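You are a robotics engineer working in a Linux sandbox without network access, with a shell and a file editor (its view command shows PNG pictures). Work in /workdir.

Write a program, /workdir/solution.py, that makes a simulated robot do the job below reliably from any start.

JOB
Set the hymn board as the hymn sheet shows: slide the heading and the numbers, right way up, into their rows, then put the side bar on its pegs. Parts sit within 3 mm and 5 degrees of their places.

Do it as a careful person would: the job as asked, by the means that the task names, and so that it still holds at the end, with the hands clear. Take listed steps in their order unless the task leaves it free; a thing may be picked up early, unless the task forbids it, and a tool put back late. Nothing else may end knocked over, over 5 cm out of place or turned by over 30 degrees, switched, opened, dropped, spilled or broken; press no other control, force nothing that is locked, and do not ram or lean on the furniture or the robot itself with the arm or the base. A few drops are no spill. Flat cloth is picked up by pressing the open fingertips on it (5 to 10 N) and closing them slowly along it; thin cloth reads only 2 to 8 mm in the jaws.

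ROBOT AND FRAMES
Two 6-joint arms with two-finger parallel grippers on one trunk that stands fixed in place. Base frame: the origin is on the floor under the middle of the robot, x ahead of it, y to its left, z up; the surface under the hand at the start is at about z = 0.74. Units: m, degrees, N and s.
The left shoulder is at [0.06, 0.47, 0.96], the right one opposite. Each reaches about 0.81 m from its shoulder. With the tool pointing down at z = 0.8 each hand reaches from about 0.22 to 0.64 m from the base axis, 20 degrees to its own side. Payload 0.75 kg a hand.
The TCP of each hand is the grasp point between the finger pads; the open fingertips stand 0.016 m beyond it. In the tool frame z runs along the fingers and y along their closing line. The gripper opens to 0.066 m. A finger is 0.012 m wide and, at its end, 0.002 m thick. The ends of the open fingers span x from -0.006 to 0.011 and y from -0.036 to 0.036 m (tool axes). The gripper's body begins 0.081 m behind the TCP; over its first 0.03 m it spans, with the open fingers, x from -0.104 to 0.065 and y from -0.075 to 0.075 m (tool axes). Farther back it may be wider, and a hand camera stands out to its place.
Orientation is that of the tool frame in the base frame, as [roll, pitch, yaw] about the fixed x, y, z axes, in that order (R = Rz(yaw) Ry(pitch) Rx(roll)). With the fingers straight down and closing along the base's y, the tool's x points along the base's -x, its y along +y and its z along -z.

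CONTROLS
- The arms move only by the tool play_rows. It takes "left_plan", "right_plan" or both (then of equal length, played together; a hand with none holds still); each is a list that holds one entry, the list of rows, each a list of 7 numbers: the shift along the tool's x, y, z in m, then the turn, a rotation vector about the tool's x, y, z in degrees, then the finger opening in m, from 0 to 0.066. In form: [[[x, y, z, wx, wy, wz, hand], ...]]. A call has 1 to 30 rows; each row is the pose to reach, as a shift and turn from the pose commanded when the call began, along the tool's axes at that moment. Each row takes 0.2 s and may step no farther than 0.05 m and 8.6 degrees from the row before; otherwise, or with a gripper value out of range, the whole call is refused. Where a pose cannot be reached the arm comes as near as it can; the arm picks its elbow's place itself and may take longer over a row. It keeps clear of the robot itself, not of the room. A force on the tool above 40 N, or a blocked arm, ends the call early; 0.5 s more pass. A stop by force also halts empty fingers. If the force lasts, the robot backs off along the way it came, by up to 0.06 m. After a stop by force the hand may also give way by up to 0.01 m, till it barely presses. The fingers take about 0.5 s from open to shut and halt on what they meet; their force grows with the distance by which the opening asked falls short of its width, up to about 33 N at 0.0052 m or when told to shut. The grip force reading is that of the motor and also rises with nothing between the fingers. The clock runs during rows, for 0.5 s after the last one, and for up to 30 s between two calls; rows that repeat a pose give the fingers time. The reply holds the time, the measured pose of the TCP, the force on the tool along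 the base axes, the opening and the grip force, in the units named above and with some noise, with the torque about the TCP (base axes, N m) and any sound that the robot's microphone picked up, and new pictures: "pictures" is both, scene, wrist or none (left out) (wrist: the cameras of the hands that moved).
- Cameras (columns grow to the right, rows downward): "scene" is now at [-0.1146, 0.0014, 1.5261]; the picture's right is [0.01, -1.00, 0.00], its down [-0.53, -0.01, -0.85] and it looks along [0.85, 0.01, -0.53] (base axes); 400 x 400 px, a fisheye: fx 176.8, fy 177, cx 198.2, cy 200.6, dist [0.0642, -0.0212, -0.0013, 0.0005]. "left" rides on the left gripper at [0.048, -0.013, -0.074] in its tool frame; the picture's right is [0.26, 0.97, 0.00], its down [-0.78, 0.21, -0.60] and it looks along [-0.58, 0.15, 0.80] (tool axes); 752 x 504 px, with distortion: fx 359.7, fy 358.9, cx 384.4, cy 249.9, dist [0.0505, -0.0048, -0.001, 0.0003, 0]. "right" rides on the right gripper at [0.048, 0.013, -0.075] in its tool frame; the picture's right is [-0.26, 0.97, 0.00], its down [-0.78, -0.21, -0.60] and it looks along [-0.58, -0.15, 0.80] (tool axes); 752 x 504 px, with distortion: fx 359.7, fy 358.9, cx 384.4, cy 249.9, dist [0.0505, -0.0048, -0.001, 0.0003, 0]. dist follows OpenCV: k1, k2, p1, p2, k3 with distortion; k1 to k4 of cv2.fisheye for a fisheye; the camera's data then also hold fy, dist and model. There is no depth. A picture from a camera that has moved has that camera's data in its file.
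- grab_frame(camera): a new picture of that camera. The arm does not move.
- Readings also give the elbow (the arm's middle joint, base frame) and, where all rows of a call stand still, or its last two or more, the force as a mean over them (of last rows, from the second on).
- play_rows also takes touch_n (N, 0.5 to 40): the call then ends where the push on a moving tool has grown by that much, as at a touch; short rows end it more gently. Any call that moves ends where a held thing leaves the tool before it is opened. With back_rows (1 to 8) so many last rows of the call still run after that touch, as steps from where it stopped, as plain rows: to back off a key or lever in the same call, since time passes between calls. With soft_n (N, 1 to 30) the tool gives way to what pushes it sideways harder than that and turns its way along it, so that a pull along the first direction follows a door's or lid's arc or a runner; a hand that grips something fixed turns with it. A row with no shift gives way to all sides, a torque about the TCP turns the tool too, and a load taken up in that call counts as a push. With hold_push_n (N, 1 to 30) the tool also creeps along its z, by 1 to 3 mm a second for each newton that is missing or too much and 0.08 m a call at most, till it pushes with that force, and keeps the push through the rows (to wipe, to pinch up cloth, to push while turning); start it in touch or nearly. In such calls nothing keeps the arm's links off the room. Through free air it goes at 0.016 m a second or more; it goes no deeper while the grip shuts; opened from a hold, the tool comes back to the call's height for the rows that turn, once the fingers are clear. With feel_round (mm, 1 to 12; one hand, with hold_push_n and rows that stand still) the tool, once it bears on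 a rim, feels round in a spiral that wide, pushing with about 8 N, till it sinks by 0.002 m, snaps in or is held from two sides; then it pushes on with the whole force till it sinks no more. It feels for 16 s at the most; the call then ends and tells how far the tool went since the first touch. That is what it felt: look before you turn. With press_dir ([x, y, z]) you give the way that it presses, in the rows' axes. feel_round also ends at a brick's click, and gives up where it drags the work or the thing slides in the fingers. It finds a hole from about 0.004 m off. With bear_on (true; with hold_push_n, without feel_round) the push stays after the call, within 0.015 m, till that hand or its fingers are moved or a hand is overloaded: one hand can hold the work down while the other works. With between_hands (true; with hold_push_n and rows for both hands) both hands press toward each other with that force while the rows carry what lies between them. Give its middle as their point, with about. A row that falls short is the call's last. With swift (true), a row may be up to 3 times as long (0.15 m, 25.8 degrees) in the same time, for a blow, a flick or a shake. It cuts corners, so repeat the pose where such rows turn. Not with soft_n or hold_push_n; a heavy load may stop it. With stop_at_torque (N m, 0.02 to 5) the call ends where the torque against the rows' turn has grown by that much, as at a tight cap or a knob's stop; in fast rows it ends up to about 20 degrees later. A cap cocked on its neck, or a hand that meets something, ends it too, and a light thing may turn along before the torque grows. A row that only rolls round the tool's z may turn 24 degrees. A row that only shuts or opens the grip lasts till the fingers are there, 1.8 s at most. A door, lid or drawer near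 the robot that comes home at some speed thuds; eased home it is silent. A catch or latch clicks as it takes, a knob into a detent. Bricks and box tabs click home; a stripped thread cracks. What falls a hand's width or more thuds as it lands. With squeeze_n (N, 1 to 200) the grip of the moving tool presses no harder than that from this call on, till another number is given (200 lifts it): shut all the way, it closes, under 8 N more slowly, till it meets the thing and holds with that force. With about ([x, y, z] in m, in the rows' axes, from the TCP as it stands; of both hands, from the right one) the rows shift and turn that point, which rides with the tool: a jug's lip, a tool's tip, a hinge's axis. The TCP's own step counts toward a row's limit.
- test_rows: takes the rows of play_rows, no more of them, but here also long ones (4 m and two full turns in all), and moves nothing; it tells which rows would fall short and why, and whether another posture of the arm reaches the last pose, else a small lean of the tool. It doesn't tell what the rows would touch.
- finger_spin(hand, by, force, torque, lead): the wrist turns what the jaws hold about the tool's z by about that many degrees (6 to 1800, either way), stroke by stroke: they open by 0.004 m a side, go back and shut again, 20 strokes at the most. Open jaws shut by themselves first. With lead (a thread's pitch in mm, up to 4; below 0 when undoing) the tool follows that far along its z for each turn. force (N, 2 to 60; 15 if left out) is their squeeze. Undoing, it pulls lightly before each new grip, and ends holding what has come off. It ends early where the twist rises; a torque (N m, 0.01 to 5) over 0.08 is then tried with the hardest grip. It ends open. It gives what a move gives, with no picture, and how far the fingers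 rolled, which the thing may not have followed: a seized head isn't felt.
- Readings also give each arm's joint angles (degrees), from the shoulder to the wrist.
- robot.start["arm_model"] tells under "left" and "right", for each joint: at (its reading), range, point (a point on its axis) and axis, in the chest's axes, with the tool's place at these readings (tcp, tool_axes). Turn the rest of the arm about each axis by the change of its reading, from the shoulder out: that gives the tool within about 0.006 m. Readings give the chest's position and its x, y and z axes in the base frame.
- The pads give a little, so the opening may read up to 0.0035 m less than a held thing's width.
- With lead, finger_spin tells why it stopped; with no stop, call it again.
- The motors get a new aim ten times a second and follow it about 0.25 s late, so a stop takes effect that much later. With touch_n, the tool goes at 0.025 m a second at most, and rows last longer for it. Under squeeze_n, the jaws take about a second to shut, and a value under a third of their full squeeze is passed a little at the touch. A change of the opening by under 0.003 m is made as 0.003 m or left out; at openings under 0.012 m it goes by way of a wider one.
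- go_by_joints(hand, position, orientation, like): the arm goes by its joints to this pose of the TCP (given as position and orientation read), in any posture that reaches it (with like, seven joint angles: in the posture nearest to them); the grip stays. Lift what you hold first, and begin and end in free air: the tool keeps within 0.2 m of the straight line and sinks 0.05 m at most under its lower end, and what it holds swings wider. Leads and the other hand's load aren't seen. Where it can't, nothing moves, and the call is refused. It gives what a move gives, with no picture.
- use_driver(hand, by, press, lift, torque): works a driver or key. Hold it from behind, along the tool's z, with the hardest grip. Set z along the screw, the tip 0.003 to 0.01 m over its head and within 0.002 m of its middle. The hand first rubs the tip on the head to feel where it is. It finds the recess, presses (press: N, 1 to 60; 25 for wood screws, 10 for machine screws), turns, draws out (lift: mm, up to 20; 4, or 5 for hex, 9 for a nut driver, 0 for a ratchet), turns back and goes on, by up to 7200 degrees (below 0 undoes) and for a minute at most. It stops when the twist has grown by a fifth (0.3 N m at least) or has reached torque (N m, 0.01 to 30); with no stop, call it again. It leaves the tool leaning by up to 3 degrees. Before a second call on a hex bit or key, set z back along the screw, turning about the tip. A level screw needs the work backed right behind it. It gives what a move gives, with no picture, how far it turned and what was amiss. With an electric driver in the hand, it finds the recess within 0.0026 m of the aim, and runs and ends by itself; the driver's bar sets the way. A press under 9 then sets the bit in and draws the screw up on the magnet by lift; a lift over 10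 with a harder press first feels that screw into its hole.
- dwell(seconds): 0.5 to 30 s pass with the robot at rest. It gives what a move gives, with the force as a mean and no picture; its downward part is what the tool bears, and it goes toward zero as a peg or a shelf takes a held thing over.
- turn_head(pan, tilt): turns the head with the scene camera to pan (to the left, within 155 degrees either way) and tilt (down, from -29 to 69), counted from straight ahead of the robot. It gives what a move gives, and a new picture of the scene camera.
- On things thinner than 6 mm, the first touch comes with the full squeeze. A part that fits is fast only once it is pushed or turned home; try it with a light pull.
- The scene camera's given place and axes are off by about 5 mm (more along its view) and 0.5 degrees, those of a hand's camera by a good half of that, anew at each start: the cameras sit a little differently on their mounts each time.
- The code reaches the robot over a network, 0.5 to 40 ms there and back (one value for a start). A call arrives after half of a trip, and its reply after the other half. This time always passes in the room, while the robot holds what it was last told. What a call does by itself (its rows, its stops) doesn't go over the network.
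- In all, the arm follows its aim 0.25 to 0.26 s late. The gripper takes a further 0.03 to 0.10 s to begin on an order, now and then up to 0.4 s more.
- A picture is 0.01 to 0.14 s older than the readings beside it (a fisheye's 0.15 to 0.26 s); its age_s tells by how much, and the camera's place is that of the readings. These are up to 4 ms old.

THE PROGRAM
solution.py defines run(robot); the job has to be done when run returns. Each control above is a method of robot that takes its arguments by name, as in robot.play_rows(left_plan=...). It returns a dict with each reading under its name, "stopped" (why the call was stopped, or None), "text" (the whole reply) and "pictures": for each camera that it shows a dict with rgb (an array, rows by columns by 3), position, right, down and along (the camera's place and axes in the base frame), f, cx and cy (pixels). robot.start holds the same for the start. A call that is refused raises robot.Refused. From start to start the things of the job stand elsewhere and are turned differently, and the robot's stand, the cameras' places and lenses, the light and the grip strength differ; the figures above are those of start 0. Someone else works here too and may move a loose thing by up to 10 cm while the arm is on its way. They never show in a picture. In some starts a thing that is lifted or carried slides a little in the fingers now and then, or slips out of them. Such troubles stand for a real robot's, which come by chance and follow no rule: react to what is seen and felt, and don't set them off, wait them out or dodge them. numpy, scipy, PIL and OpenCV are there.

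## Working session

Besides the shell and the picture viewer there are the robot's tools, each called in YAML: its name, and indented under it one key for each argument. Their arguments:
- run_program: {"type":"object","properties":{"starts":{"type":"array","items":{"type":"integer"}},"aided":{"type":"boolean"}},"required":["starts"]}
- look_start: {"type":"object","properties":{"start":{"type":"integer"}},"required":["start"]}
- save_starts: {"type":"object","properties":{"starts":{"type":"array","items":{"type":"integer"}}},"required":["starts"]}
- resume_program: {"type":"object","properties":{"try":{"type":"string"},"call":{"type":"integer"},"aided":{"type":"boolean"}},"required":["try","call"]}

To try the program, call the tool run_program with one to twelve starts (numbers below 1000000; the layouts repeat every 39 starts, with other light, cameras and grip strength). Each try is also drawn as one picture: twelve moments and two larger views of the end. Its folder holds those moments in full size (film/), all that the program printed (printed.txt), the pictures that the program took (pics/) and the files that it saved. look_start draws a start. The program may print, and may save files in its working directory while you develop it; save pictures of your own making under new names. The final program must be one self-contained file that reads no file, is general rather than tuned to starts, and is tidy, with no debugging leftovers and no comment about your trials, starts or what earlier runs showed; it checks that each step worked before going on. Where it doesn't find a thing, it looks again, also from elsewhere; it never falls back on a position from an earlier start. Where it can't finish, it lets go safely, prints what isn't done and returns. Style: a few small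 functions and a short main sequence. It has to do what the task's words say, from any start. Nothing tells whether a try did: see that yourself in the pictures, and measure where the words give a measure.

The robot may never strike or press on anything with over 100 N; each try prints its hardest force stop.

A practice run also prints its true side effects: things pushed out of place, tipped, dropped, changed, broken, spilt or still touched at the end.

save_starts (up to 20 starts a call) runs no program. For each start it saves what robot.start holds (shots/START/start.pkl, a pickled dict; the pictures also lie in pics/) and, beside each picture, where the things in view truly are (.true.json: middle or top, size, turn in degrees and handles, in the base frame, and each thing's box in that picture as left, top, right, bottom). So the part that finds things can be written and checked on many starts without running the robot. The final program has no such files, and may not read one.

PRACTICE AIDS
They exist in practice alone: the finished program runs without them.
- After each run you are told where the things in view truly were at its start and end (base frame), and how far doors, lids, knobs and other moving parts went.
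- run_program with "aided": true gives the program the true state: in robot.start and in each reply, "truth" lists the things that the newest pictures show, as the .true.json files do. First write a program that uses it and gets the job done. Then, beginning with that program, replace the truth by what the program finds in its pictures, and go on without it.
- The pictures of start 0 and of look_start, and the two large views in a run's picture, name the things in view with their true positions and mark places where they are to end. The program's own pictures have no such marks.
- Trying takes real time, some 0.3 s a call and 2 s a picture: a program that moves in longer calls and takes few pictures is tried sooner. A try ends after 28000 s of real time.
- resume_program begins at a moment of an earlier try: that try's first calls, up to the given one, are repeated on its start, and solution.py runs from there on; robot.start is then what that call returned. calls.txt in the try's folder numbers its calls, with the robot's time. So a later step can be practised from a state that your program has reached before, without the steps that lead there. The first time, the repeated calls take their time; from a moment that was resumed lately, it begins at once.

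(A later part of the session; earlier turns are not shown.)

```bash
cd /workdir && ls && wc -l src/*.py && cat build.sh && cat src/a_head.py src/b_shapes.py
```

```text
D.pkl
D2.pkl
ba.py
ba2.py
build.sh
cal.py
dev.py
dev_bar.py
dev_exp.py
f2.py
fa.txt
fb.txt
feas.py
feas2.py
fitboard.py
fitfing.py
geo.py
kin.py
lg.sh
lib.py
mont.py
ov.py
pb.pkl
pf.pkl
pics
pl.py
rl.py
runs
shots
solution.py
src
src_v0
st.py
start0
t1.py
t10.py
t11.py
t12.py
t13.py
t14.py
t15.py
t2.py
t3.py
t4.py
t5.py
t6.py
t7.py
t8.py
t9.py
tj.py
tn.py
truthlib.py
ts.py
v
vl.py
x1.py
x2.py
x3.py
x4.py
x5.py
x6.py
x7.py
x8.py
xlib.py
   73 src/a_head.py
  116 src/b_shapes.py
  241 src/c_see.py
  231 src/d_arm.py
  186 src/e_survey.py
   89 src/f_plan.py
  223 src/g_steps.py
   29 src/h_main.py
 1188 total
#!/bin/bash
# usage: build.sh [extra files]
cd /workdir; cat src/[a-z]_*.py "$@" > solution.py; cat src/[a-z]_*.py > lib.py; python3 -c "import ast;ast.parse(open('solution.py').read())"
"""Sets the hymn board from the hymn sheet and closes it with the side bar.

Lengths are in mm and angles in degrees; a pose is a 4 x 4 matrix in the base frame. In the frame
of the board and of every part, x runs to the reader's right, y to the top and z out of the face.
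"""
import itertools

import cv2
import numpy as np
from scipy.optimize import least_squares, linear_sum_assignment
from scipy.spatial.transform import Rotation


class Trouble(Exception):
    """A step did not work."""


# ---------------------------------------------------------------- poses

def shift(x=0.0, y=0.0, z=0.0):
    pose = np.eye(4)
    pose[:3, 3] = x, y, z
    return pose


def turn(axis, angle):
    i, j = ("xyz".index(axis) + 1) % 3, ("xyz".index(axis) + 2) % 3
    pose = np.eye(4)
    pose[i, i] = pose[j, j] = np.cos(np.radians(angle))
    pose[j, i] = np.sin(np.radians(angle))
    pose[i, j] = -pose[j, i]
    return pose


def twist(six):
    """The pose for a shift and a rotation vector."""
    pose = shift(*six[:3])
    pose[:3, :3] = cv2.Rodrigues(np.radians(np.asarray(six[3:], float)))[0]
    return pose


def untwist(pose):
    return np.r_[pose[:3, 3], Rotation.from_matrix(pose[:3, :3]).as_rotvec(degrees=True)]


def inv(pose):
    return np.linalg.inv(pose)


def apply(pose, points):
    return np.asarray(points, float) @ pose[:3, :3].T + pose[:3, 3]


def unit(vectors):
    return vectors / np.maximum(np.linalg.norm(vectors, axis=-1, keepdims=True), 1e-9)


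def yaw_of(pose):
    return np.degrees(np.arctan2(pose[1, 0], pose[0, 0]))


def levelled(pose, z=None):
    return shift(*pose[:2, 3], pose[2, 3] if z is None else z) @ turn("z", yaw_of(pose))


def raised(pose, by):
    return shift(z=by) @ pose


def grid(half, step):
    """Points of the xy plane, so far to each side of the origin."""
    x, y = np.meshgrid(*(step * np.arange(-round(h / step), round(h / step) + 1) for h in half))
    return np.stack([x, y, 0 * x], -1)


# ---------------------------------------------------------------- shapes

TABLE, FLOOR, RAIL_TOP, LIP_TOP, BOARD_TOP = 740.0, 12.0, 15.0, 18.0, 27.0
PITCH, HOME, LIP_END, EDGE = 61.0, -59.0, 58.0, 108.0
RAILS = -173.7 + PITCH * np.arange(6)
ROWS = (RAILS[:-1] + PITCH / 2)[::-1]
BAR_SEAT = shift(83.5, RAILS.mean(), FLOOR)
PEG_SPAN, GOLD_LINE = 1.5 * PITCH, -17.3
TIP_Z, TIP_X = 16.2, (-1.8, 8.2)

BACKGROUND, PALE, BROWN, BLACK, GOLD, FINGER = range(6)
COLOURS = np.array([[165, 148, 115], [195, 135, 70], [85, 48, 36], [35, 35, 38], [205, 170, 70], [12, 12, 12]], float)
FACES = np.array([[0, 1, 3, 2], [4, 6, 7, 5], [0, 4, 5, 1], [2, 3, 7, 6], [0, 2, 6, 4], [1, 5, 7, 3]])


def block(x, y, z, top_x=None, top_y=None):
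    """The eight corners of a box, whose top may span other ranges than its foot."""
    xs, ys = (x, top_x or x), (y, top_y or y)
    return np.array([[xs[k][i], ys[k][j], z[k]] for i, j, k in itertools.product((0, 1), repeat=3)], float)


class Shape:
    """Convex blocks of known colours, with points along their edges and round marks on their faces."""

    def __init__(self, blocks, step, marks=(), above=-np.inf):
        self.tones = np.array([tone for tone, _ in blocks])
        self.corners = np.array([corners for _, corners in blocks])
        self.size = np.ptp(self.corners.reshape(-1, 3), axis=0)
        faces = self.corners[:, FACES]
        normals = unit(np.cross(faces[:, :, 2] - faces[:, :, 0], faces[:, :, 3] - faces[:, :, 1]))
        outward = faces.mean(2) - self.corners.mean(1)[:, None]
        self.normals = normals * np.sign((outward * normals).sum(-1))[..., None]
        self.offsets = (self.normals * faces.mean(2)).sum(-1)
        rows = []
        for number, corners in enumerate(self.corners):
            for a, b in itertools.combinations(range(8), 2):
                sides = [self.normals[number, f] for f in range(6) if a in FACES[f] and b in FACES[f]]
                count = round(np.linalg.norm(corners[b] - corners[a]) / step) if len(sides) == 2 else 0
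                rows += [np.r_[corners[a] + (corners[b] - corners[a]) * (k + 0.5) / count,
                               unit(corners[b] - corners[a]), sides[0], sides[1], number] for k in range(count)]
        rows = np.array([row for row in rows if row[2] > above]).reshape(-1, 13)
        self.points, self.tangents, self.side_a, self.side_b = np.split(rows[:, :12], 4, axis=1)
        self.owner = rows[:, 12].astype(int)
        self.marks = np.array(marks, float).reshape(-1, 11)

    def cast(self, eye, rays):
        """For each ray: how far along it the first block lies (in ray lengths), and which that is."""
        slope = np.einsum("bfk,rk->rbf", self.normals, rays)
        depth = (self.offsets - self.normals @ eye) / np.where(np.abs(slope) < 1e-9, 1e-9, slope)
        enter, leave = np.where(slope < 0, depth, -1e9).max(2), np.where(slope >= 0, depth, 1e9).min(2)
        enter = np.where((enter < leave) & (leave > 0), enter, np.inf)
        return enter.min(1), enter.argmin(1)

    def top_view(self, step):
        """Its colours from above, with a margin of table: columns along its x, rows along its y."""
        points, eye = grid(np.abs(self.corners).max((0, 1))[:2] + 10, step), np.array([0, 0, 1e4])
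        depth, number = self.cast(eye, points.reshape(-1, 3) - eye)
        colours = COLOURS[np.where(np.isinf(depth), BACKGROUND, self.tones[number])]
        return colours.reshape(points.shape).astype(np.float32)


def mark(outline, z, inside, outside, step):
    """Edge points of a flat mark, given counter-clockwise: place, tangent, outward normal, colours."""
    rows = []
    for a, b in zip(np.array(outline, float), np.roll(outline, -1, axis=0)):
        count, (dx, dy) = max(1, round(np.linalg.norm(b - a) / step)), unit(b - a)
        rows += [[*(a + (b - a) * (k + 0.5) / count), z, dx, dy, 0, dy, -dx, 0, inside, outside] for k in range(count)]
    return rows


def board_shape(filled=()):
    """The board with the cards that are set in it: for each row its y and the range of x that they fill."""
    low, high = RAILS[0] - 4, RAILS[-1] + 4
    gable = block((-EDGE, EDGE), (high, 177.5), (0, FLOOR))
    gable[[2, 3, 6, 7], 0] *= 0.001
    blocks = [(PALE, block((-EDGE, EDGE), (low, high), (0, FLOOR))), (PALE, gable),
              (BROWN, block((-EDGE, HOME), (low, high), (FLOOR, BOARD_TOP - 0.5)))]
    for y in RAILS:
        blocks += [(BROWN, block((HOME, EDGE - 0.5), (y - 3.9, y + 3.9), (FLOOR, FLOOR + 1.8))),
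                   (BROWN, block((HOME, EDGE - 0.5), (y - 3.9, y + 3.9), (FLOOR + 1.8, RAIL_TOP), top_y=(y - 2.7, y + 2.7))),
                   (BROWN, block((HOME, LIP_END), (max(y - 7, low), min(y + 7, high)), (RAIL_TOP + 0.5, LIP_TOP)))]
    blocks += [(BLACK, block(span, (y - 26.5, y + 26.5), (FLOOR, RAIL_TOP))) for y, span in filled]
    return Shape(blocks, 3.0)


def card_shape(width):
    gold = [(x * width / 4, GOLD_LINE + y * 1.4) for x, y in ((-1, -1), (1, -1), (1, 1), (-1, 1))]
    return Shape([(BLACK, block((-width / 2, width / 2), (-26, 26), (0, 3)))], 1.5, mark(gold, 3, GOLD, BLACK, 1.0))


def bar_shape():
    blocks = [(BROWN, block((-24.5, 24.5), (-156.5, 156.5), (3.5, 15)))]
    blocks += [(BROWN, block((-24.5, 24.5), (y - 25, y + 25), (0, 3.5))) for y in ROWS - BAR_SEAT[1, 3]]
    ring = 3.5 * np.array([[np.cos(a), np.sin(a)] for a in np.linspace(0, 2 * np.pi, 16, endpoint=False)])
    return Shape(blocks, 2.0, [row for y in (-PEG_SPAN, PEG_SPAN) for row in mark(ring + [0, y], 15, FINGER, BROWN, 1.5)])


def finger_pair(opening, spans):
    """The blocks of both fingers; each span is given for the finger on the tool's +y side."""
    blocks = [block(*span) + [0, opening / 2, 0] for span in spans]
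    return [(FINGER, corners * [1, side, 1]) for corners in blocks for side in (1, -1)]


def fingertips(opening):
    return Shape(finger_pair(opening, [((-12.1, 14.3), (2.9, 14.8), (-13.8, TIP_Z), TIP_X, (0.2, 1.95))]), 1.0, above=-13)


def finger_cover(opening):
    """Blocks that hold the whole fingers, to tell what they hide from the hand's camera."""
    return Shape(finger_pair(opening, [((-31, 25), (3, 38), (-62, TIP_Z + 1), (-2.6, 9), (-0.5, 2.6)),
                                       ((-31, 29), (3, 50), (-70, -30), (-20, 24), (3, 42))]), 500.0)


BOARD, NUMBER, HEADING, BAR = board_shape(), card_shape(38), card_shape(114), bar_shape()
```

```bash
cd /workdir && cat src/d_arm.py
```

```text
# ---------------------------------------------------------------- arms

UPPER_ARM, FOREARM, HAND, ELBOW_SET = np.hypot(60, 300), 300.0, 200.0, np.degrees(np.arctan2(60, 300))
DOWN = turn("x", 180)


def joint_frames(side, q):
    frames = [shift(60, 470 * side, 960) @ turn("z", -side * q[0])]
    for link in (turn("y", q[1]), shift(60, 0, 300) @ turn("y", q[2] - 90), turn("x", -side * q[3]),
                 shift(FOREARM) @ turn("y", q[4]), turn("x", -side * q[5]), shift(HAND) @ turn("y", 90)):
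        frames.append(frames[-1] @ link)
    return frames


def forward(side, q):
    return joint_frames(side, q)[-1]


def inverse(side, pose):
    """The joint angles for a tool pose; beyond reach, those of the stretched arm."""
    wrist = apply(pose, [0, 0, -HAND]) - [60, 470 * side, 960]
    bend = np.arccos(min(1.0, (wrist @ wrist - UPPER_ARM ** 2 - FOREARM ** 2) / (2 * UPPER_ARM * FOREARM)))
    shoulder = (np.arctan2(np.hypot(*wrist[:2]), wrist[2])
                - np.arctan2(FOREARM * np.sin(bend), UPPER_ARM + FOREARM * np.cos(bend)))
    q = np.degrees([-side * np.arctan2(wrist[1], wrist[0]), shoulder, bend]) + [0, -ELBOW_SET, ELBOW_SET]
    rest = turn("y", 90 - q[1] - q[2]) @ turn("z", side * q[0]) @ pose @ turn("y", -90)
    roll, pitch, spin = np.degrees([np.arctan2(rest[1, 0], -rest[2, 0]), np.arccos(np.clip(rest[0, 0], -1, 1)),
                                    np.arctan2(rest[0, 1], rest[0, 2])])
    return np.r_[q, -side * roll, pitch, -side * spin]


def gravity_load(side, q):
    """About how much the arm's own weight twists each joint, in N m."""
    frames = joint_frames(side, q)
    masses = [(1, apply(frames[1], [20, 0, 180]), 0.8), (2, apply(frames[2], [190, 0, 0]), 0.75),
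              (5, apply(frames[6], [-10, 0, -100]), 0.8)]
    axes = [-side * frames[0][:3, 2], frames[1][:3, 1], frames[2][:3, 1],
            -side * frames[3][:3, 0], frames[4][:3, 1], -side * frames[5][:3, 0]]
    return np.array([sum(np.cross(at - frames[j][:3, 3], [0, 0, -0.00981 * kg]) @ axes[j]
                         for link, at, kg in masses if link >= j) for j in range(6)])


def tool_angles(pose):
    return Rotation.from_matrix((pose @ DOWN)[:3, :3]).as_euler("ZYX", degrees=True)


def hand_pose(heading, lean):
    """A tool at the origin whose camera side faces `heading` and whose fingers lean that way by `lean`."""
    return turn("z", heading) @ turn("y", -lean) @ DOWN


def grip_on(heading, lean, x=0.0, y=0.0, z=0.0):
    """A tool whose fingertips stand over (x, y) with their lowest edge at height z."""
    hand = hand_pose(heading, lean)
    tips = apply(hand, [[TIP_X[0], 0, TIP_Z], [TIP_X[1], 0, TIP_Z]])
    middle = tips[0] + np.clip(0.5 - lean / 100, 0.15, 0.85) * (tips[1] - tips[0])
    return shift(x - middle[0], y - middle[1], z - tips[:, 2].min()) @ hand


class Arm:
    """One arm. It makes up for sag and friction in its joints and for the errors of their readings."""

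    SAG = np.array([0, 0.155, 0.14, 0.15, 0.15, 0])
    FRICTION = np.array([0.15, 0.15, 0.1, 0.15, 0.15, 0.18])
    LOAD_FRICTION = np.array([0, 0.085, 0.08, 0.05, 0.05, 0])
    BULK = np.array([[x, y, z] for x in (-104, 65) for y in (-30, 30) for z in (-81, -111)]
                    + [[0, 75, -81], [0, -75, -81], [0, 58, -55], [0, -58, -55], [-22, 0, -45], [22, 0, -45]])

    def __init__(self, robot, name):
        self.robot, self.name, self.side = robot, name, 1 if name == "left" else -1
        self.error, self.drift, self.asked = np.zeros(6), np.zeros(6), 66.0
        self.note(robot.start)
        self.stated_mount = inv(forward(self.side, self.q)) @ camera_pose(robot.start["pictures"][name])
        self.mount, self.base, self.command = self.stated_mount, np.eye(4), None
        self.park = shift(330, 480 * self.side, 980) @ hand_pose(60 * self.side, 0)

    def note(self, reply):
        pose = shift(*np.array(reply[self.name + "_position"]) * 1000)
        pose[:3, :3] = Rotation.from_euler("xyz", reply[self.name + "_orientation"], degrees=True).as_matrix()
        self.q, self.opening = inverse(self.side, pose), reply[self.name + "_grip_width"] * 1000
        self.force = np.array(reply[self.name + "_contact_force"])

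    @property
    def pose(self):
        return self.tool(self.q)

    def tool(self, q):
        return self.base @ forward(self.side, q + self.error)

    def joints(self, pose):
        return inverse(self.side, inv(self.base) @ pose) - self.error

    def strain(self, *poses):
        """How awkward the worst of the poses is: endless beyond the joints' range, or too near the platform."""
        worst = 0.0
        for pose in poses:
            q, bulk = self.joints(pose), apply(inv(self.base) @ pose, self.BULK)
            clear = (bulk[:, 2] > np.where(bulk[:, 0] < 200, 830, TABLE + BOARD_TOP + 8)).all()
            if not (clear and 24 < q[2] < 150 and abs(q[3]) < 70 and 15 < q[4] < 120 and abs(q[5]) < 166):
                return np.inf
            worst = max(worst, (40 - q[2]) / 8, (abs(q[5]) - 158) / 8, (25 - q[4]) / 8)
        return worst

    def lead(self, q, way):
        """How far the command must lie ahead of each joint that moves the given way (-1, 0 or 1)."""
        load = gravity_load(self.side, q)
        return self.drift - self.SAG * load + way * (self.FRICTION + self.LOAD_FRICTION * np.abs(load))

    def sync(self):
        """Gives the arm its own place as an absolute command, from which later rows count."""
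        self.command = forward(self.side, self.q + self.lead(self.q, 0))
        angles = Rotation.from_matrix(self.command[:3, :3]).as_euler("xyz", degrees=True)
        self.note(self.robot.go_by_joints(hand=self.name, position=(self.command[:3, 3] / 1000).tolist(),
                                          orientation=angles.tolist(), like=np.insert(self.q, 2, 0).tolist()))

    def play(self, commands, **options):
        """Sends joint commands as rows, with more rows in between where a step would be too long."""
        way = [self.command]
        for q in commands:
            last, step = way[-1], untwist(inv(way[-1]) @ forward(self.side, q))
            parts = 1 + int(max(np.linalg.norm(step[:3]) / 48, np.linalg.norm(step[3:]) / 8.3))
            way += [last @ twist(step * (k + 1) / parts) for k in range(parts)]
        for first in range(1, len(way), 30):
            poses = way[first:first + 30]
            rows = [[*(untwist(inv(self.command) @ pose) / [1000, 1000, 1000, 1, 1, 1]).tolist(), self.asked / 1000]
                    for pose in poses]
            reply = self.robot.play_rows(**{self.name + "_plan": [rows]}, pictures="none", **options)
            self.command = poses[-1]
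            self.note(reply)
            if reply["stopped"]:
                self.sync()
                raise Trouble(f"the {self.name} arm was stopped: {reply['stopped']}")

    def follow(self, path):
        """Moves through joint angles, one set a row; returns the way that each joint went last."""
        commands, way = [], np.zeros(6)
        for before, q, after in zip([self.q] + path, path, path[1:] + path[-1:]):
            way = np.where(np.abs(after - before) > 0.02, np.sign(after - before), way)
            commands.append(q + self.lead(q, way))
        self.play(commands + commands[-1:])
        return way

    def line(self, start, end, speed):
        """Joint angles along a straight, smoothly timed move; the wrist turns the way its range allows."""
        angles, goal = tool_angles(start), tool_angles(end)
        spin = self.joints(end) - self.joints(start)
        expected = self.side * (spin[5] - spin[0])
        goal[0] += 360 * round((expected - goal[0] + angles[0]) / 360)
        travel = end[:3, 3] - start[:3, 3]
        count = int(max(np.linalg.norm(travel) / speed * 5, np.linalg.norm(goal - angles) / 4.5, 2)) + 1
        path = []
        for part in (1 - np.cos(np.pi * np.arange(1, count + 1) / count)) / 2:
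            pose = shift(*start[:3, 3] + part * travel)
            pose[:3, :3] = Rotation.from_euler("ZYX", angles + part * (goal - angles), degrees=True).as_matrix()
            path.append(self.joints(pose @ DOWN))
        return path

    def slide(self, *poses, speed=30):
        """Moves through poses that may touch the work, or lie a little inside it."""
        corners = (self.pose,) + poses
        return self.follow([q for start, end in zip(corners, corners[1:]) for q in self.line(start, end, speed)])

    def move(self, *poses, speed=110):
        """Moves through free air, checks the arrival and learns how far the joints trail their commands."""
        for _ in range(2):
            start, way = self.q, self.slide(*poses, speed=speed)
            miss = self.joints(poses[-1]) - self.q
            if np.linalg.norm(poses[-1][:3, 3] - self.pose[:3, 3]) < 12 and np.abs(miss).max() < 4:
                self.drift += 0.15 * (way * (self.q - start) > 0.5) * np.clip(miss, -0.5, 0.5)
                return
            self.sync()
            poses = poses[-1:]
        raise Trouble(f"the {self.name} arm did not get where it was sent")

    def shove(self, goal):
        """Slides a load along the table, sending the command on by as much as the soft joints leave the hand behind."""
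        beyond = np.zeros(2)
        for _ in range(3):
            self.slide(shift(*beyond) @ goal, speed=35)
            lag = goal[:2, 3] - self.pose[:2, 3]
            note("  lag", goal[:3, 3] - self.pose[:3, 3], self.force)
            if np.linalg.norm(lag) < 5:
                return
            beyond = np.clip(beyond + lag, -32, 32)

    def travel(self, goal):
        """Goes up, across and down to a pose."""
        start = self.pose
        if np.linalg.norm(untwist(inv(start) @ goal)) < 8:
            return
        level, corners = np.clip(max(start[2, 3], goal[2, 3]), 816, 880), []
        if np.linalg.norm(goal[:2, 3] - start[:2, 3]) > 20 or np.linalg.norm(untwist(inv(start) @ goal)[3:]) > 10:
            corners = [raised(pose, level - pose[2, 3]) for pose in (start, goal) if pose[2, 3] < level - 2]
        self.move(*corners, goal, speed=150)

    def settle(self, pose, within, frame, points=((3, 0, TIP_Z),), tries=12):
        """Nudges points of the tool to where `pose` has them, within so many mm along the axes of `frame`.

        The joints stick and slip, so each nudge moves as few of them as will do.
        """
        def miss_at(q):
            now = self.tool(q)
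            return np.r_[np.ravel((apply(pose, points) - apply(now, points)) @ frame[:3, :3] / within),
                         untwist(inv(now) @ pose)[3:] / 0.7]

        for _ in range(tries):
            miss = miss_at(self.q)
            if np.abs(miss).max() < 1:
                return True
            slopes = np.stack([miss - miss_at(self.q + 0.1 * e) for e in np.eye(6)], 1) / 0.1
            choices = [np.linalg.lstsq(slopes * used, miss, rcond=None)[0] * used
                       for used in itertools.product((0, 1), repeat=6) if any(used)]
            nudge = min(choices, key=lambda c: np.sum((miss - slopes @ c) ** 2) + 0.35 * np.count_nonzero(c))
            way, command, rest = np.sign(nudge), inverse(self.side, self.command), self.q + self.lead(self.q, 0)
            slack = np.maximum(way * (command - rest), 0.7 * (self.lead(self.q, 1) - self.lead(self.q, 0)))
            goal = np.where(way == 0, command, rest + way * (slack + np.maximum(np.abs(nudge), 0.06)))
            before = self.q
            self.play([(command + goal) / 2, goal, goal])
            trace("nudge", self.name, before, nudge, command - rest, goal - rest, self.q - before, self.asked)
        return np.abs(miss_at(self.q)).max() < 1

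    def grip(self, opening, **options):
        self.asked = opening
        self.play([inverse(self.side, self.command)] * 4, **options)

    def look(self):
        picture = self.robot.grab_frame(camera=self.name)["pictures"][self.name]
        self.q = inverse(self.side, camera_pose(picture) @ inv(self.stated_mount))
        return Shot(picture, self.pose @ self.mount, [(finger_cover(self.opening), self.pose)])
```

```bash
cd /workdir && cat src/f_plan.py src/g_steps.py src/h_main.py
```

```text
# ---------------------------------------------------------------- choosing hands and grips

# How awkward each lean of the hand is: leaning back, its camera sees the work ever more from the side.
LEANS = {20: 0.0, 12: 0.1, 26: 0.1, 31: 0.3, 4: 0.2, -4: 0.4, -12: 0.7, -20: 1.0, -28: 1.5, -36: 2.2, -42: 3.0}
RELAY_COST = 2.5


def grips_for(shape):
    """Grips in the part's frame: how awkward each is, the tool's pose, and whether it suits the part's place."""
    if shape is BAR:
        return [(cost + max(lean, 0) / 40, turn("z", heading) @ grip_on(0, lean, -15, 0, 7), True)
                for lean, cost in LEANS.items() for heading in (90, -90)]
    if shape is HEADING:
        return [(cost + extra, grip_on(heading, lean, x), True)
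                for lean, cost in LEANS.items() for heading in (0, 180) for x, extra in ((30, 0), (47, 0.4))]
    return [(cost + 0.3 * (heading % 180 == 0), grip_on(heading, lean), heading % 180 != 0)
            for lean, cost in LEANS.items() for heading in (0, 90, 180, 270)]


def way_in(shape, row):
    """The poses of a part on its way into the board: where to look, where to aim, and down into its place."""
    if shape is BAR:
        return [shift(45, 0, 45) @ BAR_SEAT, raised(BAR_SEAT, 15), raised(BAR_SEAT, -3)]
    if shape is HEADING:
        return [shift(x, row, FLOOR + z) @ turn("y", -tilt) @ shift(HEADING.size[0] / 2)
                for x, z, tilt in ((70, 18, 3), (68, 4, 3), (68, -1.5, 3), (48, -1.5, 2))]
    return [shift(81, row, FLOOR + z) for z in (18, 4, -1.5)]


def relays(scene, shape):
    """Places on top of the board where a part can be left for the other hand, or for another grip."""
    if shape is BAR:
        places = [shift(x, BAR_SEAT[1, 3] + y * PITCH, LIP_TOP) for x in (-30, 0, 30) for y in (-1.5, -0.5, 0.5, 1.5)]
    else:
        lips = np.clip(RAILS, RAILS[0] + 1.5, RAILS[-1] - 1.5)
        places = [shift(x, y, LIP_TOP) @ turn("z", angle) for y in lips
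                  for x in ((-30, 0, 30) if shape is NUMBER else (5, 25)) for angle in (0, 180)]
    return [place for place in places if apply(scene.board @ place, shape.corners[0])[:, 0].min() > 205]


def grip_costs(scene, grips, *poses):
    """For each hand and grip, how awkward it is to hold the part in these poses."""
    return np.array([[cost + arm.strain(*(pose @ grip for pose in poses)) for cost, grip, _ in grips] for arm in scene.arms])


def entry_costs(scene, grips, board, way):
    return 1.5 * grip_costs(scene, grips, *(board @ pose for pose in way)) + [0 if suits else np.inf for *_, suits in grips]


def next_leg(scene, part, way):
    """The cost of the best route to the part's place, and the hand, grip and way for its first leg."""
    grips = grips_for(part.shape)
    here, there = grip_costs(scene, grips, part.pose, raised(part.pose, 45)), entry_costs(scene, grips, scene.board, way)
    routes = [((here + there).min(), here + there, way)]
    for place in relays(scene, part.shape) if routes[0][0] > RELAY_COST else ():
        stop = grip_costs(scene, grips, scene.board @ place)
        cost = (here + stop).min() + RELAY_COST + (stop + there).min()
        routes.append((cost, here + stop, [raised(place, z) for z in (20, 5, -1.5)]))
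    cost, first, way = min(routes, key=lambda route: route[0])
    arm, grip = np.unravel_index(first.argmin(), first.shape)
    return cost, scene.arms[arm], grips[grip][1], way


def best_stroke(scene, start, end, leans=LEANS):
    """The cost, hand and posture for moving two fingertips, set along x, from one pose to another."""
    hands = [(cost, grip_on(heading, lean)) for lean, cost in leans.items() for heading in (90, -90)]
    return min(((cost + arm.strain(start @ hand, end @ hand), arm, hand) for arm in scene.arms for cost, hand in hands),
               key=lambda stroke: stroke[0])


def pusher(x, row, opening):
    """Fingertips that push a row: the right one behind the card's edge, while the left one rides on its face."""
    return shift(x, row, FLOOR + 1.1) @ turn("y", np.degrees(1.9 / opening)) @ shift(-opening / 2)


def place_to_work(scene, shape, row):
    """Where the board has to lie for a row to be in easy reach: as near to its first place as will do."""
    def cost(board):
        stroke = best_stroke(scene, board @ pusher(104, row, 23), board @ pusher(46, row, 23))
        return max(entry_costs(scene, grips_for(shape), board, way_in(shape, row)).min(), stroke[0])

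    if cost(scene.origin) < 3:
        near = np.linalg.norm(scene.board[:2, 3] - scene.origin[:2, 3]) < 25
        return scene.board if near and cost(scene.board) < 4 else scene.origin
    pulled = [shift(-pull) @ scene.origin for pull in range(30, 151, 15)]
    good = [board for board in pulled if cost(shift(15) @ board) < 2] or [min(pulled, key=cost)]
    return scene.board if cost(scene.board) < 2.5 else good[0]


# ---------------------------------------------------------------- steps

def on_board(scene, part):
    return inv(scene.board) @ part.pose


def observe(scene, arm, part=None, need_board=True):
    """Measures the part, and the board if the hand is over it, in one picture."""
    shot, cover = arm.look(), [(part.shape, part.pose)] if part else []
    if np.all(np.abs(apply(inv(scene.board), arm.pose[:3, 3])[:2]) < (175, 210)):
        fit = Fit(shot, scene.model, scene.board, CLOSE, 14, cover)
        note("  board", fit.share, fit.count, fit.pose, untwist(inv(scene.board) @ fit.pose))
        if fit.share > 0.42 and (need_board or fit.count > 80):
            scene.board = fit.pose
        elif need_board:
            raise Trouble("the board is not where it was")
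    if part:
        outline, fit = part.fit(shot, part.pose, NEAR, 18, [(scene.model, raised(scene.board, -2))])
        note("  part", outline.share, fit.share, fit.count, inv(scene.board) @ fit.pose, untwist(inv(part.pose) @ fit.pose), untwist(inv(fit.pose) @ outline.pose))
        if part.face is not None: note("  face", read_face(shot, fit.pose) @ part.face)
        if fit.share < 0.55 or (part.face is not None and arm.asked and read_face(shot, fit.pose) @ part.face < 0.86):
            raise Trouble("a part is not where it was")
        part.pose = fit.pose
        if outline.share > 0.92 and arm.asked and part.shape is not BAR:
            part.pose = outline.pose
            part.learn(shot)


def check_hold(scene, arm, part, hold, need_board=False):
    """Measures how the part sits in the fingers now."""
    part.pose = arm.pose @ inv(hold)
    observe(scene, arm, part, need_board)
    return inv(part.pose) @ arm.pose


def take(scene, arm, part, grip):
    """Looks at the part from close by and closes the fingers on it; gives the tool's pose in the part's frame."""
    width = part.shape.size[:2] @ np.abs(grip[:2, 1])
    arm.asked = 66
    scene.go(arm, raised(part.pose @ grip, 32))
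    observe(scene, arm, part, need_board=False)
    arm.grip(min(width + 14, 66))
    arm.move(raised(part.pose @ grip, 1), speed=30)
    ok = arm.settle(part.pose @ grip, (1.5, 1.5, 0.6), part.pose)
    note("  at", ok, inv(part.pose) @ arm.pose @ inv(grip))
    arm.grip(0, squeeze_n=30 if part.shape is BAR else 8)
    note("  shut", arm.opening, inv(part.pose) @ arm.pose @ inv(grip))
    if abs(arm.opening - width) > 4:
        raise Trouble("the fingers missed the part")
    return inv(part.pose) @ arm.pose


def let_go(arm):
    """Opens the fingers a little, lifts them clear and opens them fully."""
    if arm.asked == 0:
        arm.grip(min(arm.opening + 7, 66))
    arm.slide(raised(arm.pose, 32), speed=50)
    arm.grip(66)


def put(scene, arm, part, hold, way, within):
    """Brings the held part down its way, `within` so many mm; lifts it and aims anew if it has not gone in."""
    points = [[0, y, 0] for y in (-PEG_SPAN, PEG_SPAN)] if part.shape is BAR else [[19 - part.shape.size[0] / 2, 0, 0]]

    def off(pose):
        return np.abs(apply(inv(scene.board) @ arm.pose @ inv(hold), points) - apply(pose, points)).max(0)

    scene.go(arm, scene.board @ way[0] @ hold)
    for _ in range(6):
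        hold = check_hold(scene, arm, part, hold, need_board=True)
        clear = raised(way[1], 14)
        arm.slide(scene.board @ clear @ hold, scene.board @ raised(way[1], 1) @ hold, speed=25)
        ok = arm.settle(scene.board @ way[1] @ hold, within, scene.board, apply(inv(hold), points))
        note("  aim", ok, inv(scene.board @ way[1]) @ arm.pose @ inv(hold))
        if np.all(off(way[1]) < 1.5 * np.array(within)):
            for pose in way[2:]:
                arm.slide(scene.board @ pose @ hold, speed=12)
                note("  down", inv(scene.board @ pose) @ arm.pose @ inv(hold), arm.force)
            hold = check_hold(scene, arm, part, hold)
            note("  miss", off(way[-1]))
            if np.all(off(way[-1]) < (6, 1.3 * within[1] + 0.6, 6)):
                let_go(arm)
                return observe(scene, arm, part, need_board=False)
            arm.slide(*(scene.board @ pose @ hold for pose in way[-2:0:-1]), speed=25)
        arm.slide(scene.board @ clear @ hold, scene.board @ way[0] @ hold, speed=40)
    raise Trouble("the part does not go in")


def carry(scene, part, way):
    """Takes the part one leg farther; if that fails while the hand still holds it, puts it back."""
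    cost, arm, grip, leg = next_leg(scene, part, way)
    within = (2.5, 2.5, 2) if leg is not way else (0.5, 0.5, 1.5) if part.shape is BAR else (1.2, 0.5, 1.2)
    note("carry", part.shape.size[0], cost, arm.name, tool_angles(grip), grip[:2, 3], leg[-1])
    if np.isinf(cost):
        raise Trouble("no hand can bring the part to its place")
    hold, source = take(scene, arm, part, grip), part.pose
    try:
        arm.move(raised(arm.pose, 35), speed=60)
        hold = check_hold(scene, arm, part, hold)
        put(scene, arm, part, hold, leg, within)
    except Trouble:
        if arm.asked == 0:
            part.pose = arm.pose @ inv(hold)
        if arm.asked == 0 and arm.opening > 30:
            arm.travel(raised(source @ hold, 12))
            arm.slide(raised(source @ hold, -1), speed=15)
            part.pose = source
        raise


def push(scene, card, row, stop):
    """Pushes a card that lies between the rails to the left, until its right edge is at `stop`."""
    def stroke():
        start = on_board(scene, card)[0, 3] + card.shape.size[0] / 2 + 4
        opening, end = (62, EDGE - 14) if start > EDGE + 3 else (23, stop)
        return opening, scene.board @ pusher(start, row, opening), scene.board @ pusher(end, row, opening)

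    opening, start, end = stroke()
    cost, arm, hand = best_stroke(scene, start, end)
    note("push", cost, arm.name, tool_angles(hand), opening)
    if np.isinf(cost):
        raise Trouble("no hand can push this row")
    scene.go(arm, raised(start @ hand, 25))
    observe(scene, arm, card)
    opening, start, end = stroke()
    arm.grip(opening)
    arm.move(raised(start @ hand, 6), speed=30)
    arm.settle(raised(start @ hand, 6), (1.5, 2.5, 2.5), scene.board)
    arm.slide(raised(start @ hand, -3.5), speed=15)
    note("  press", inv(start) @ arm.pose @ inv(hand), arm.force, arm.opening)
    arm.slide(raised(end @ hand, -3.5), speed=30)
    note("  pushed", inv(end) @ arm.pose @ inv(hand), arm.force)
    edge = apply(inv(scene.board) @ arm.pose @ inv(hand), [opening / 2, 0, 0])[0]
    card.pose = scene.board @ shift(edge - card.shape.size[0] / 2, row, FLOOR)
    let_go(arm)
    observe(scene, arm, card)


def shift_board(scene, goal):
    """Slides the board along the table, with two fingertips set behind a rail."""
    for _ in range(4):
        travel = goal[:3, 3] - scene.board[:3, 3]
        if abs(travel @ scene.board[:3, 1]) < 13:
            return
        strokes = []
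        for row in ROWS:
            hook = shift(-8, row + 9 * np.sign(travel @ scene.board[:3, 1]), (RAIL_TOP if row in scene.filled else FLOOR) - 5)
            end = shift(*4 * unit(travel[:2])) @ levelled(goal, scene.board[2, 3]) @ hook
            cost, arm, hand = best_stroke(scene, scene.board @ hook, shift(*25 * unit(travel[:2])) @ end, {0: 0, 10: 0.1, -10: 0.3, 20: 0.5, -20: 1})
            strokes.append((cost + 3 * (row in scene.filled), arm, hook @ hand, end @ hand))
        cost, arm, hook, end = min(strokes, key=lambda stroke: stroke[0])
        note("shift", travel, cost, arm.name, hook)
        if np.isinf(cost):
            raise Trouble("no hand can shift the board")
        scene.go(arm, raised(scene.board @ hook, 45))
        observe(scene, arm)
        arm.grip(56)
        arm.move(raised(scene.board @ hook, 14), speed=40)
        arm.slide(scene.board @ hook, speed=15)
        start = arm.pose
        arm.shove(end)
        scene.board = shift(*arm.pose[:2, 3] - start[:2, 3]) @ scene.board
        let_go(arm)
        scene.board = find_again(scene, scene.model, levelled(scene.board, TABLE))
    if abs((goal - scene.board)[:3, 3] @ scene.board[:3, 1]) > 30:
        raise Trouble("the board does not slide")


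def keep_trying(scene, part, step):
    """Repeats a step until it reports success; after trouble, frees the hands and finds board and part anew."""
    for _ in range(14):
        try:
            if step():
                return
        except Trouble as trouble:
            print("trying again:", trouble)
            note("trouble")
            free_hands(scene)
            scene.board = find_again(scene, scene.model, levelled(scene.board, TABLE))
            part.pose = find_bar(scene, levelled(part.pose, TABLE)) if part.shape is BAR else find_card(scene, part)
    raise Trouble("a part could not be set")


def free_hands(scene):
    for arm in scene.arms:
        if arm.asked < 66 or arm.pose[2, 3] < TABLE + 60:
            let_go(arm)


def set_card(scene, card, row):
    """Lays a card between the rails of a row and pushes it in, behind those that are there."""
    total = card.shape.size[0] + np.ptp(scene.filled.get(row, [0]))

    def step():
        x, y, z, *tilt, yaw = untwist(shift(0, -row, -FLOOR) @ on_board(scene, card))
        edge = x + card.shape.size[0] / 2
        if abs(y) > 1.8 or abs(yaw) > 4 or abs(z) > 2.2 or not HOME < x < EDGE + 3:
            shift_board(scene, place_to_work(scene, card.shape, row))
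            carry(scene, card, way_in(card.shape, row))
        elif edge > max(52, HOME + total + 2.4):
            push(scene, card, row, max(45, HOME + total - 8))
        else:
            scene.filled[row] = (edge - total, edge)
            scene.model = board_shape(scene.filled.items())
            note("SET", row, edge)
            return True

    keep_trying(scene, card, step)


def set_bar(scene):
    bar = Part(BAR, find_bar(scene))

    def step():
        holes = [[0, y, 0] for y in (-PEG_SPAN, PEG_SPAN)]
        if np.abs(apply(on_board(scene, bar), holes) - apply(BAR_SEAT, holes)).max() < 3:
            note("SET bar", on_board(scene, bar))
            return True
        carry(scene, bar, way_in(BAR, None))

    keep_trying(scene, bar, step)


# ---------------------------------------------------------------- the job

def set_hymn_board(scene):
    meet_board(scene)
    heading, numbers = collect_cards(scene)
    digits = read_sheet(scene, numbers)
    checkpoint(scene, heading, numbers, digits)
    set_card(scene, heading, ROWS[0])
    for digit, row in zip(digits, np.repeat(ROWS[1:], 3)):
        card = min(filter(digit.alike, numbers), key=lambda card: next_leg(scene, card, way_in(NUMBER, row))[0])
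        numbers.remove(card)
        set_card(scene, card, row)
    shift_board(scene, scene.origin)
    set_bar(scene)


def run(robot):
    scene = Scene(robot)
    try:
        for arm in scene.arms:
            arm.sync()
        set_hymn_board(scene)
    except Trouble as trouble:
        print("The job is not done:", trouble)
    free_hands(scene)
    for arm in scene.arms:
        arm.travel(arm.park)
```

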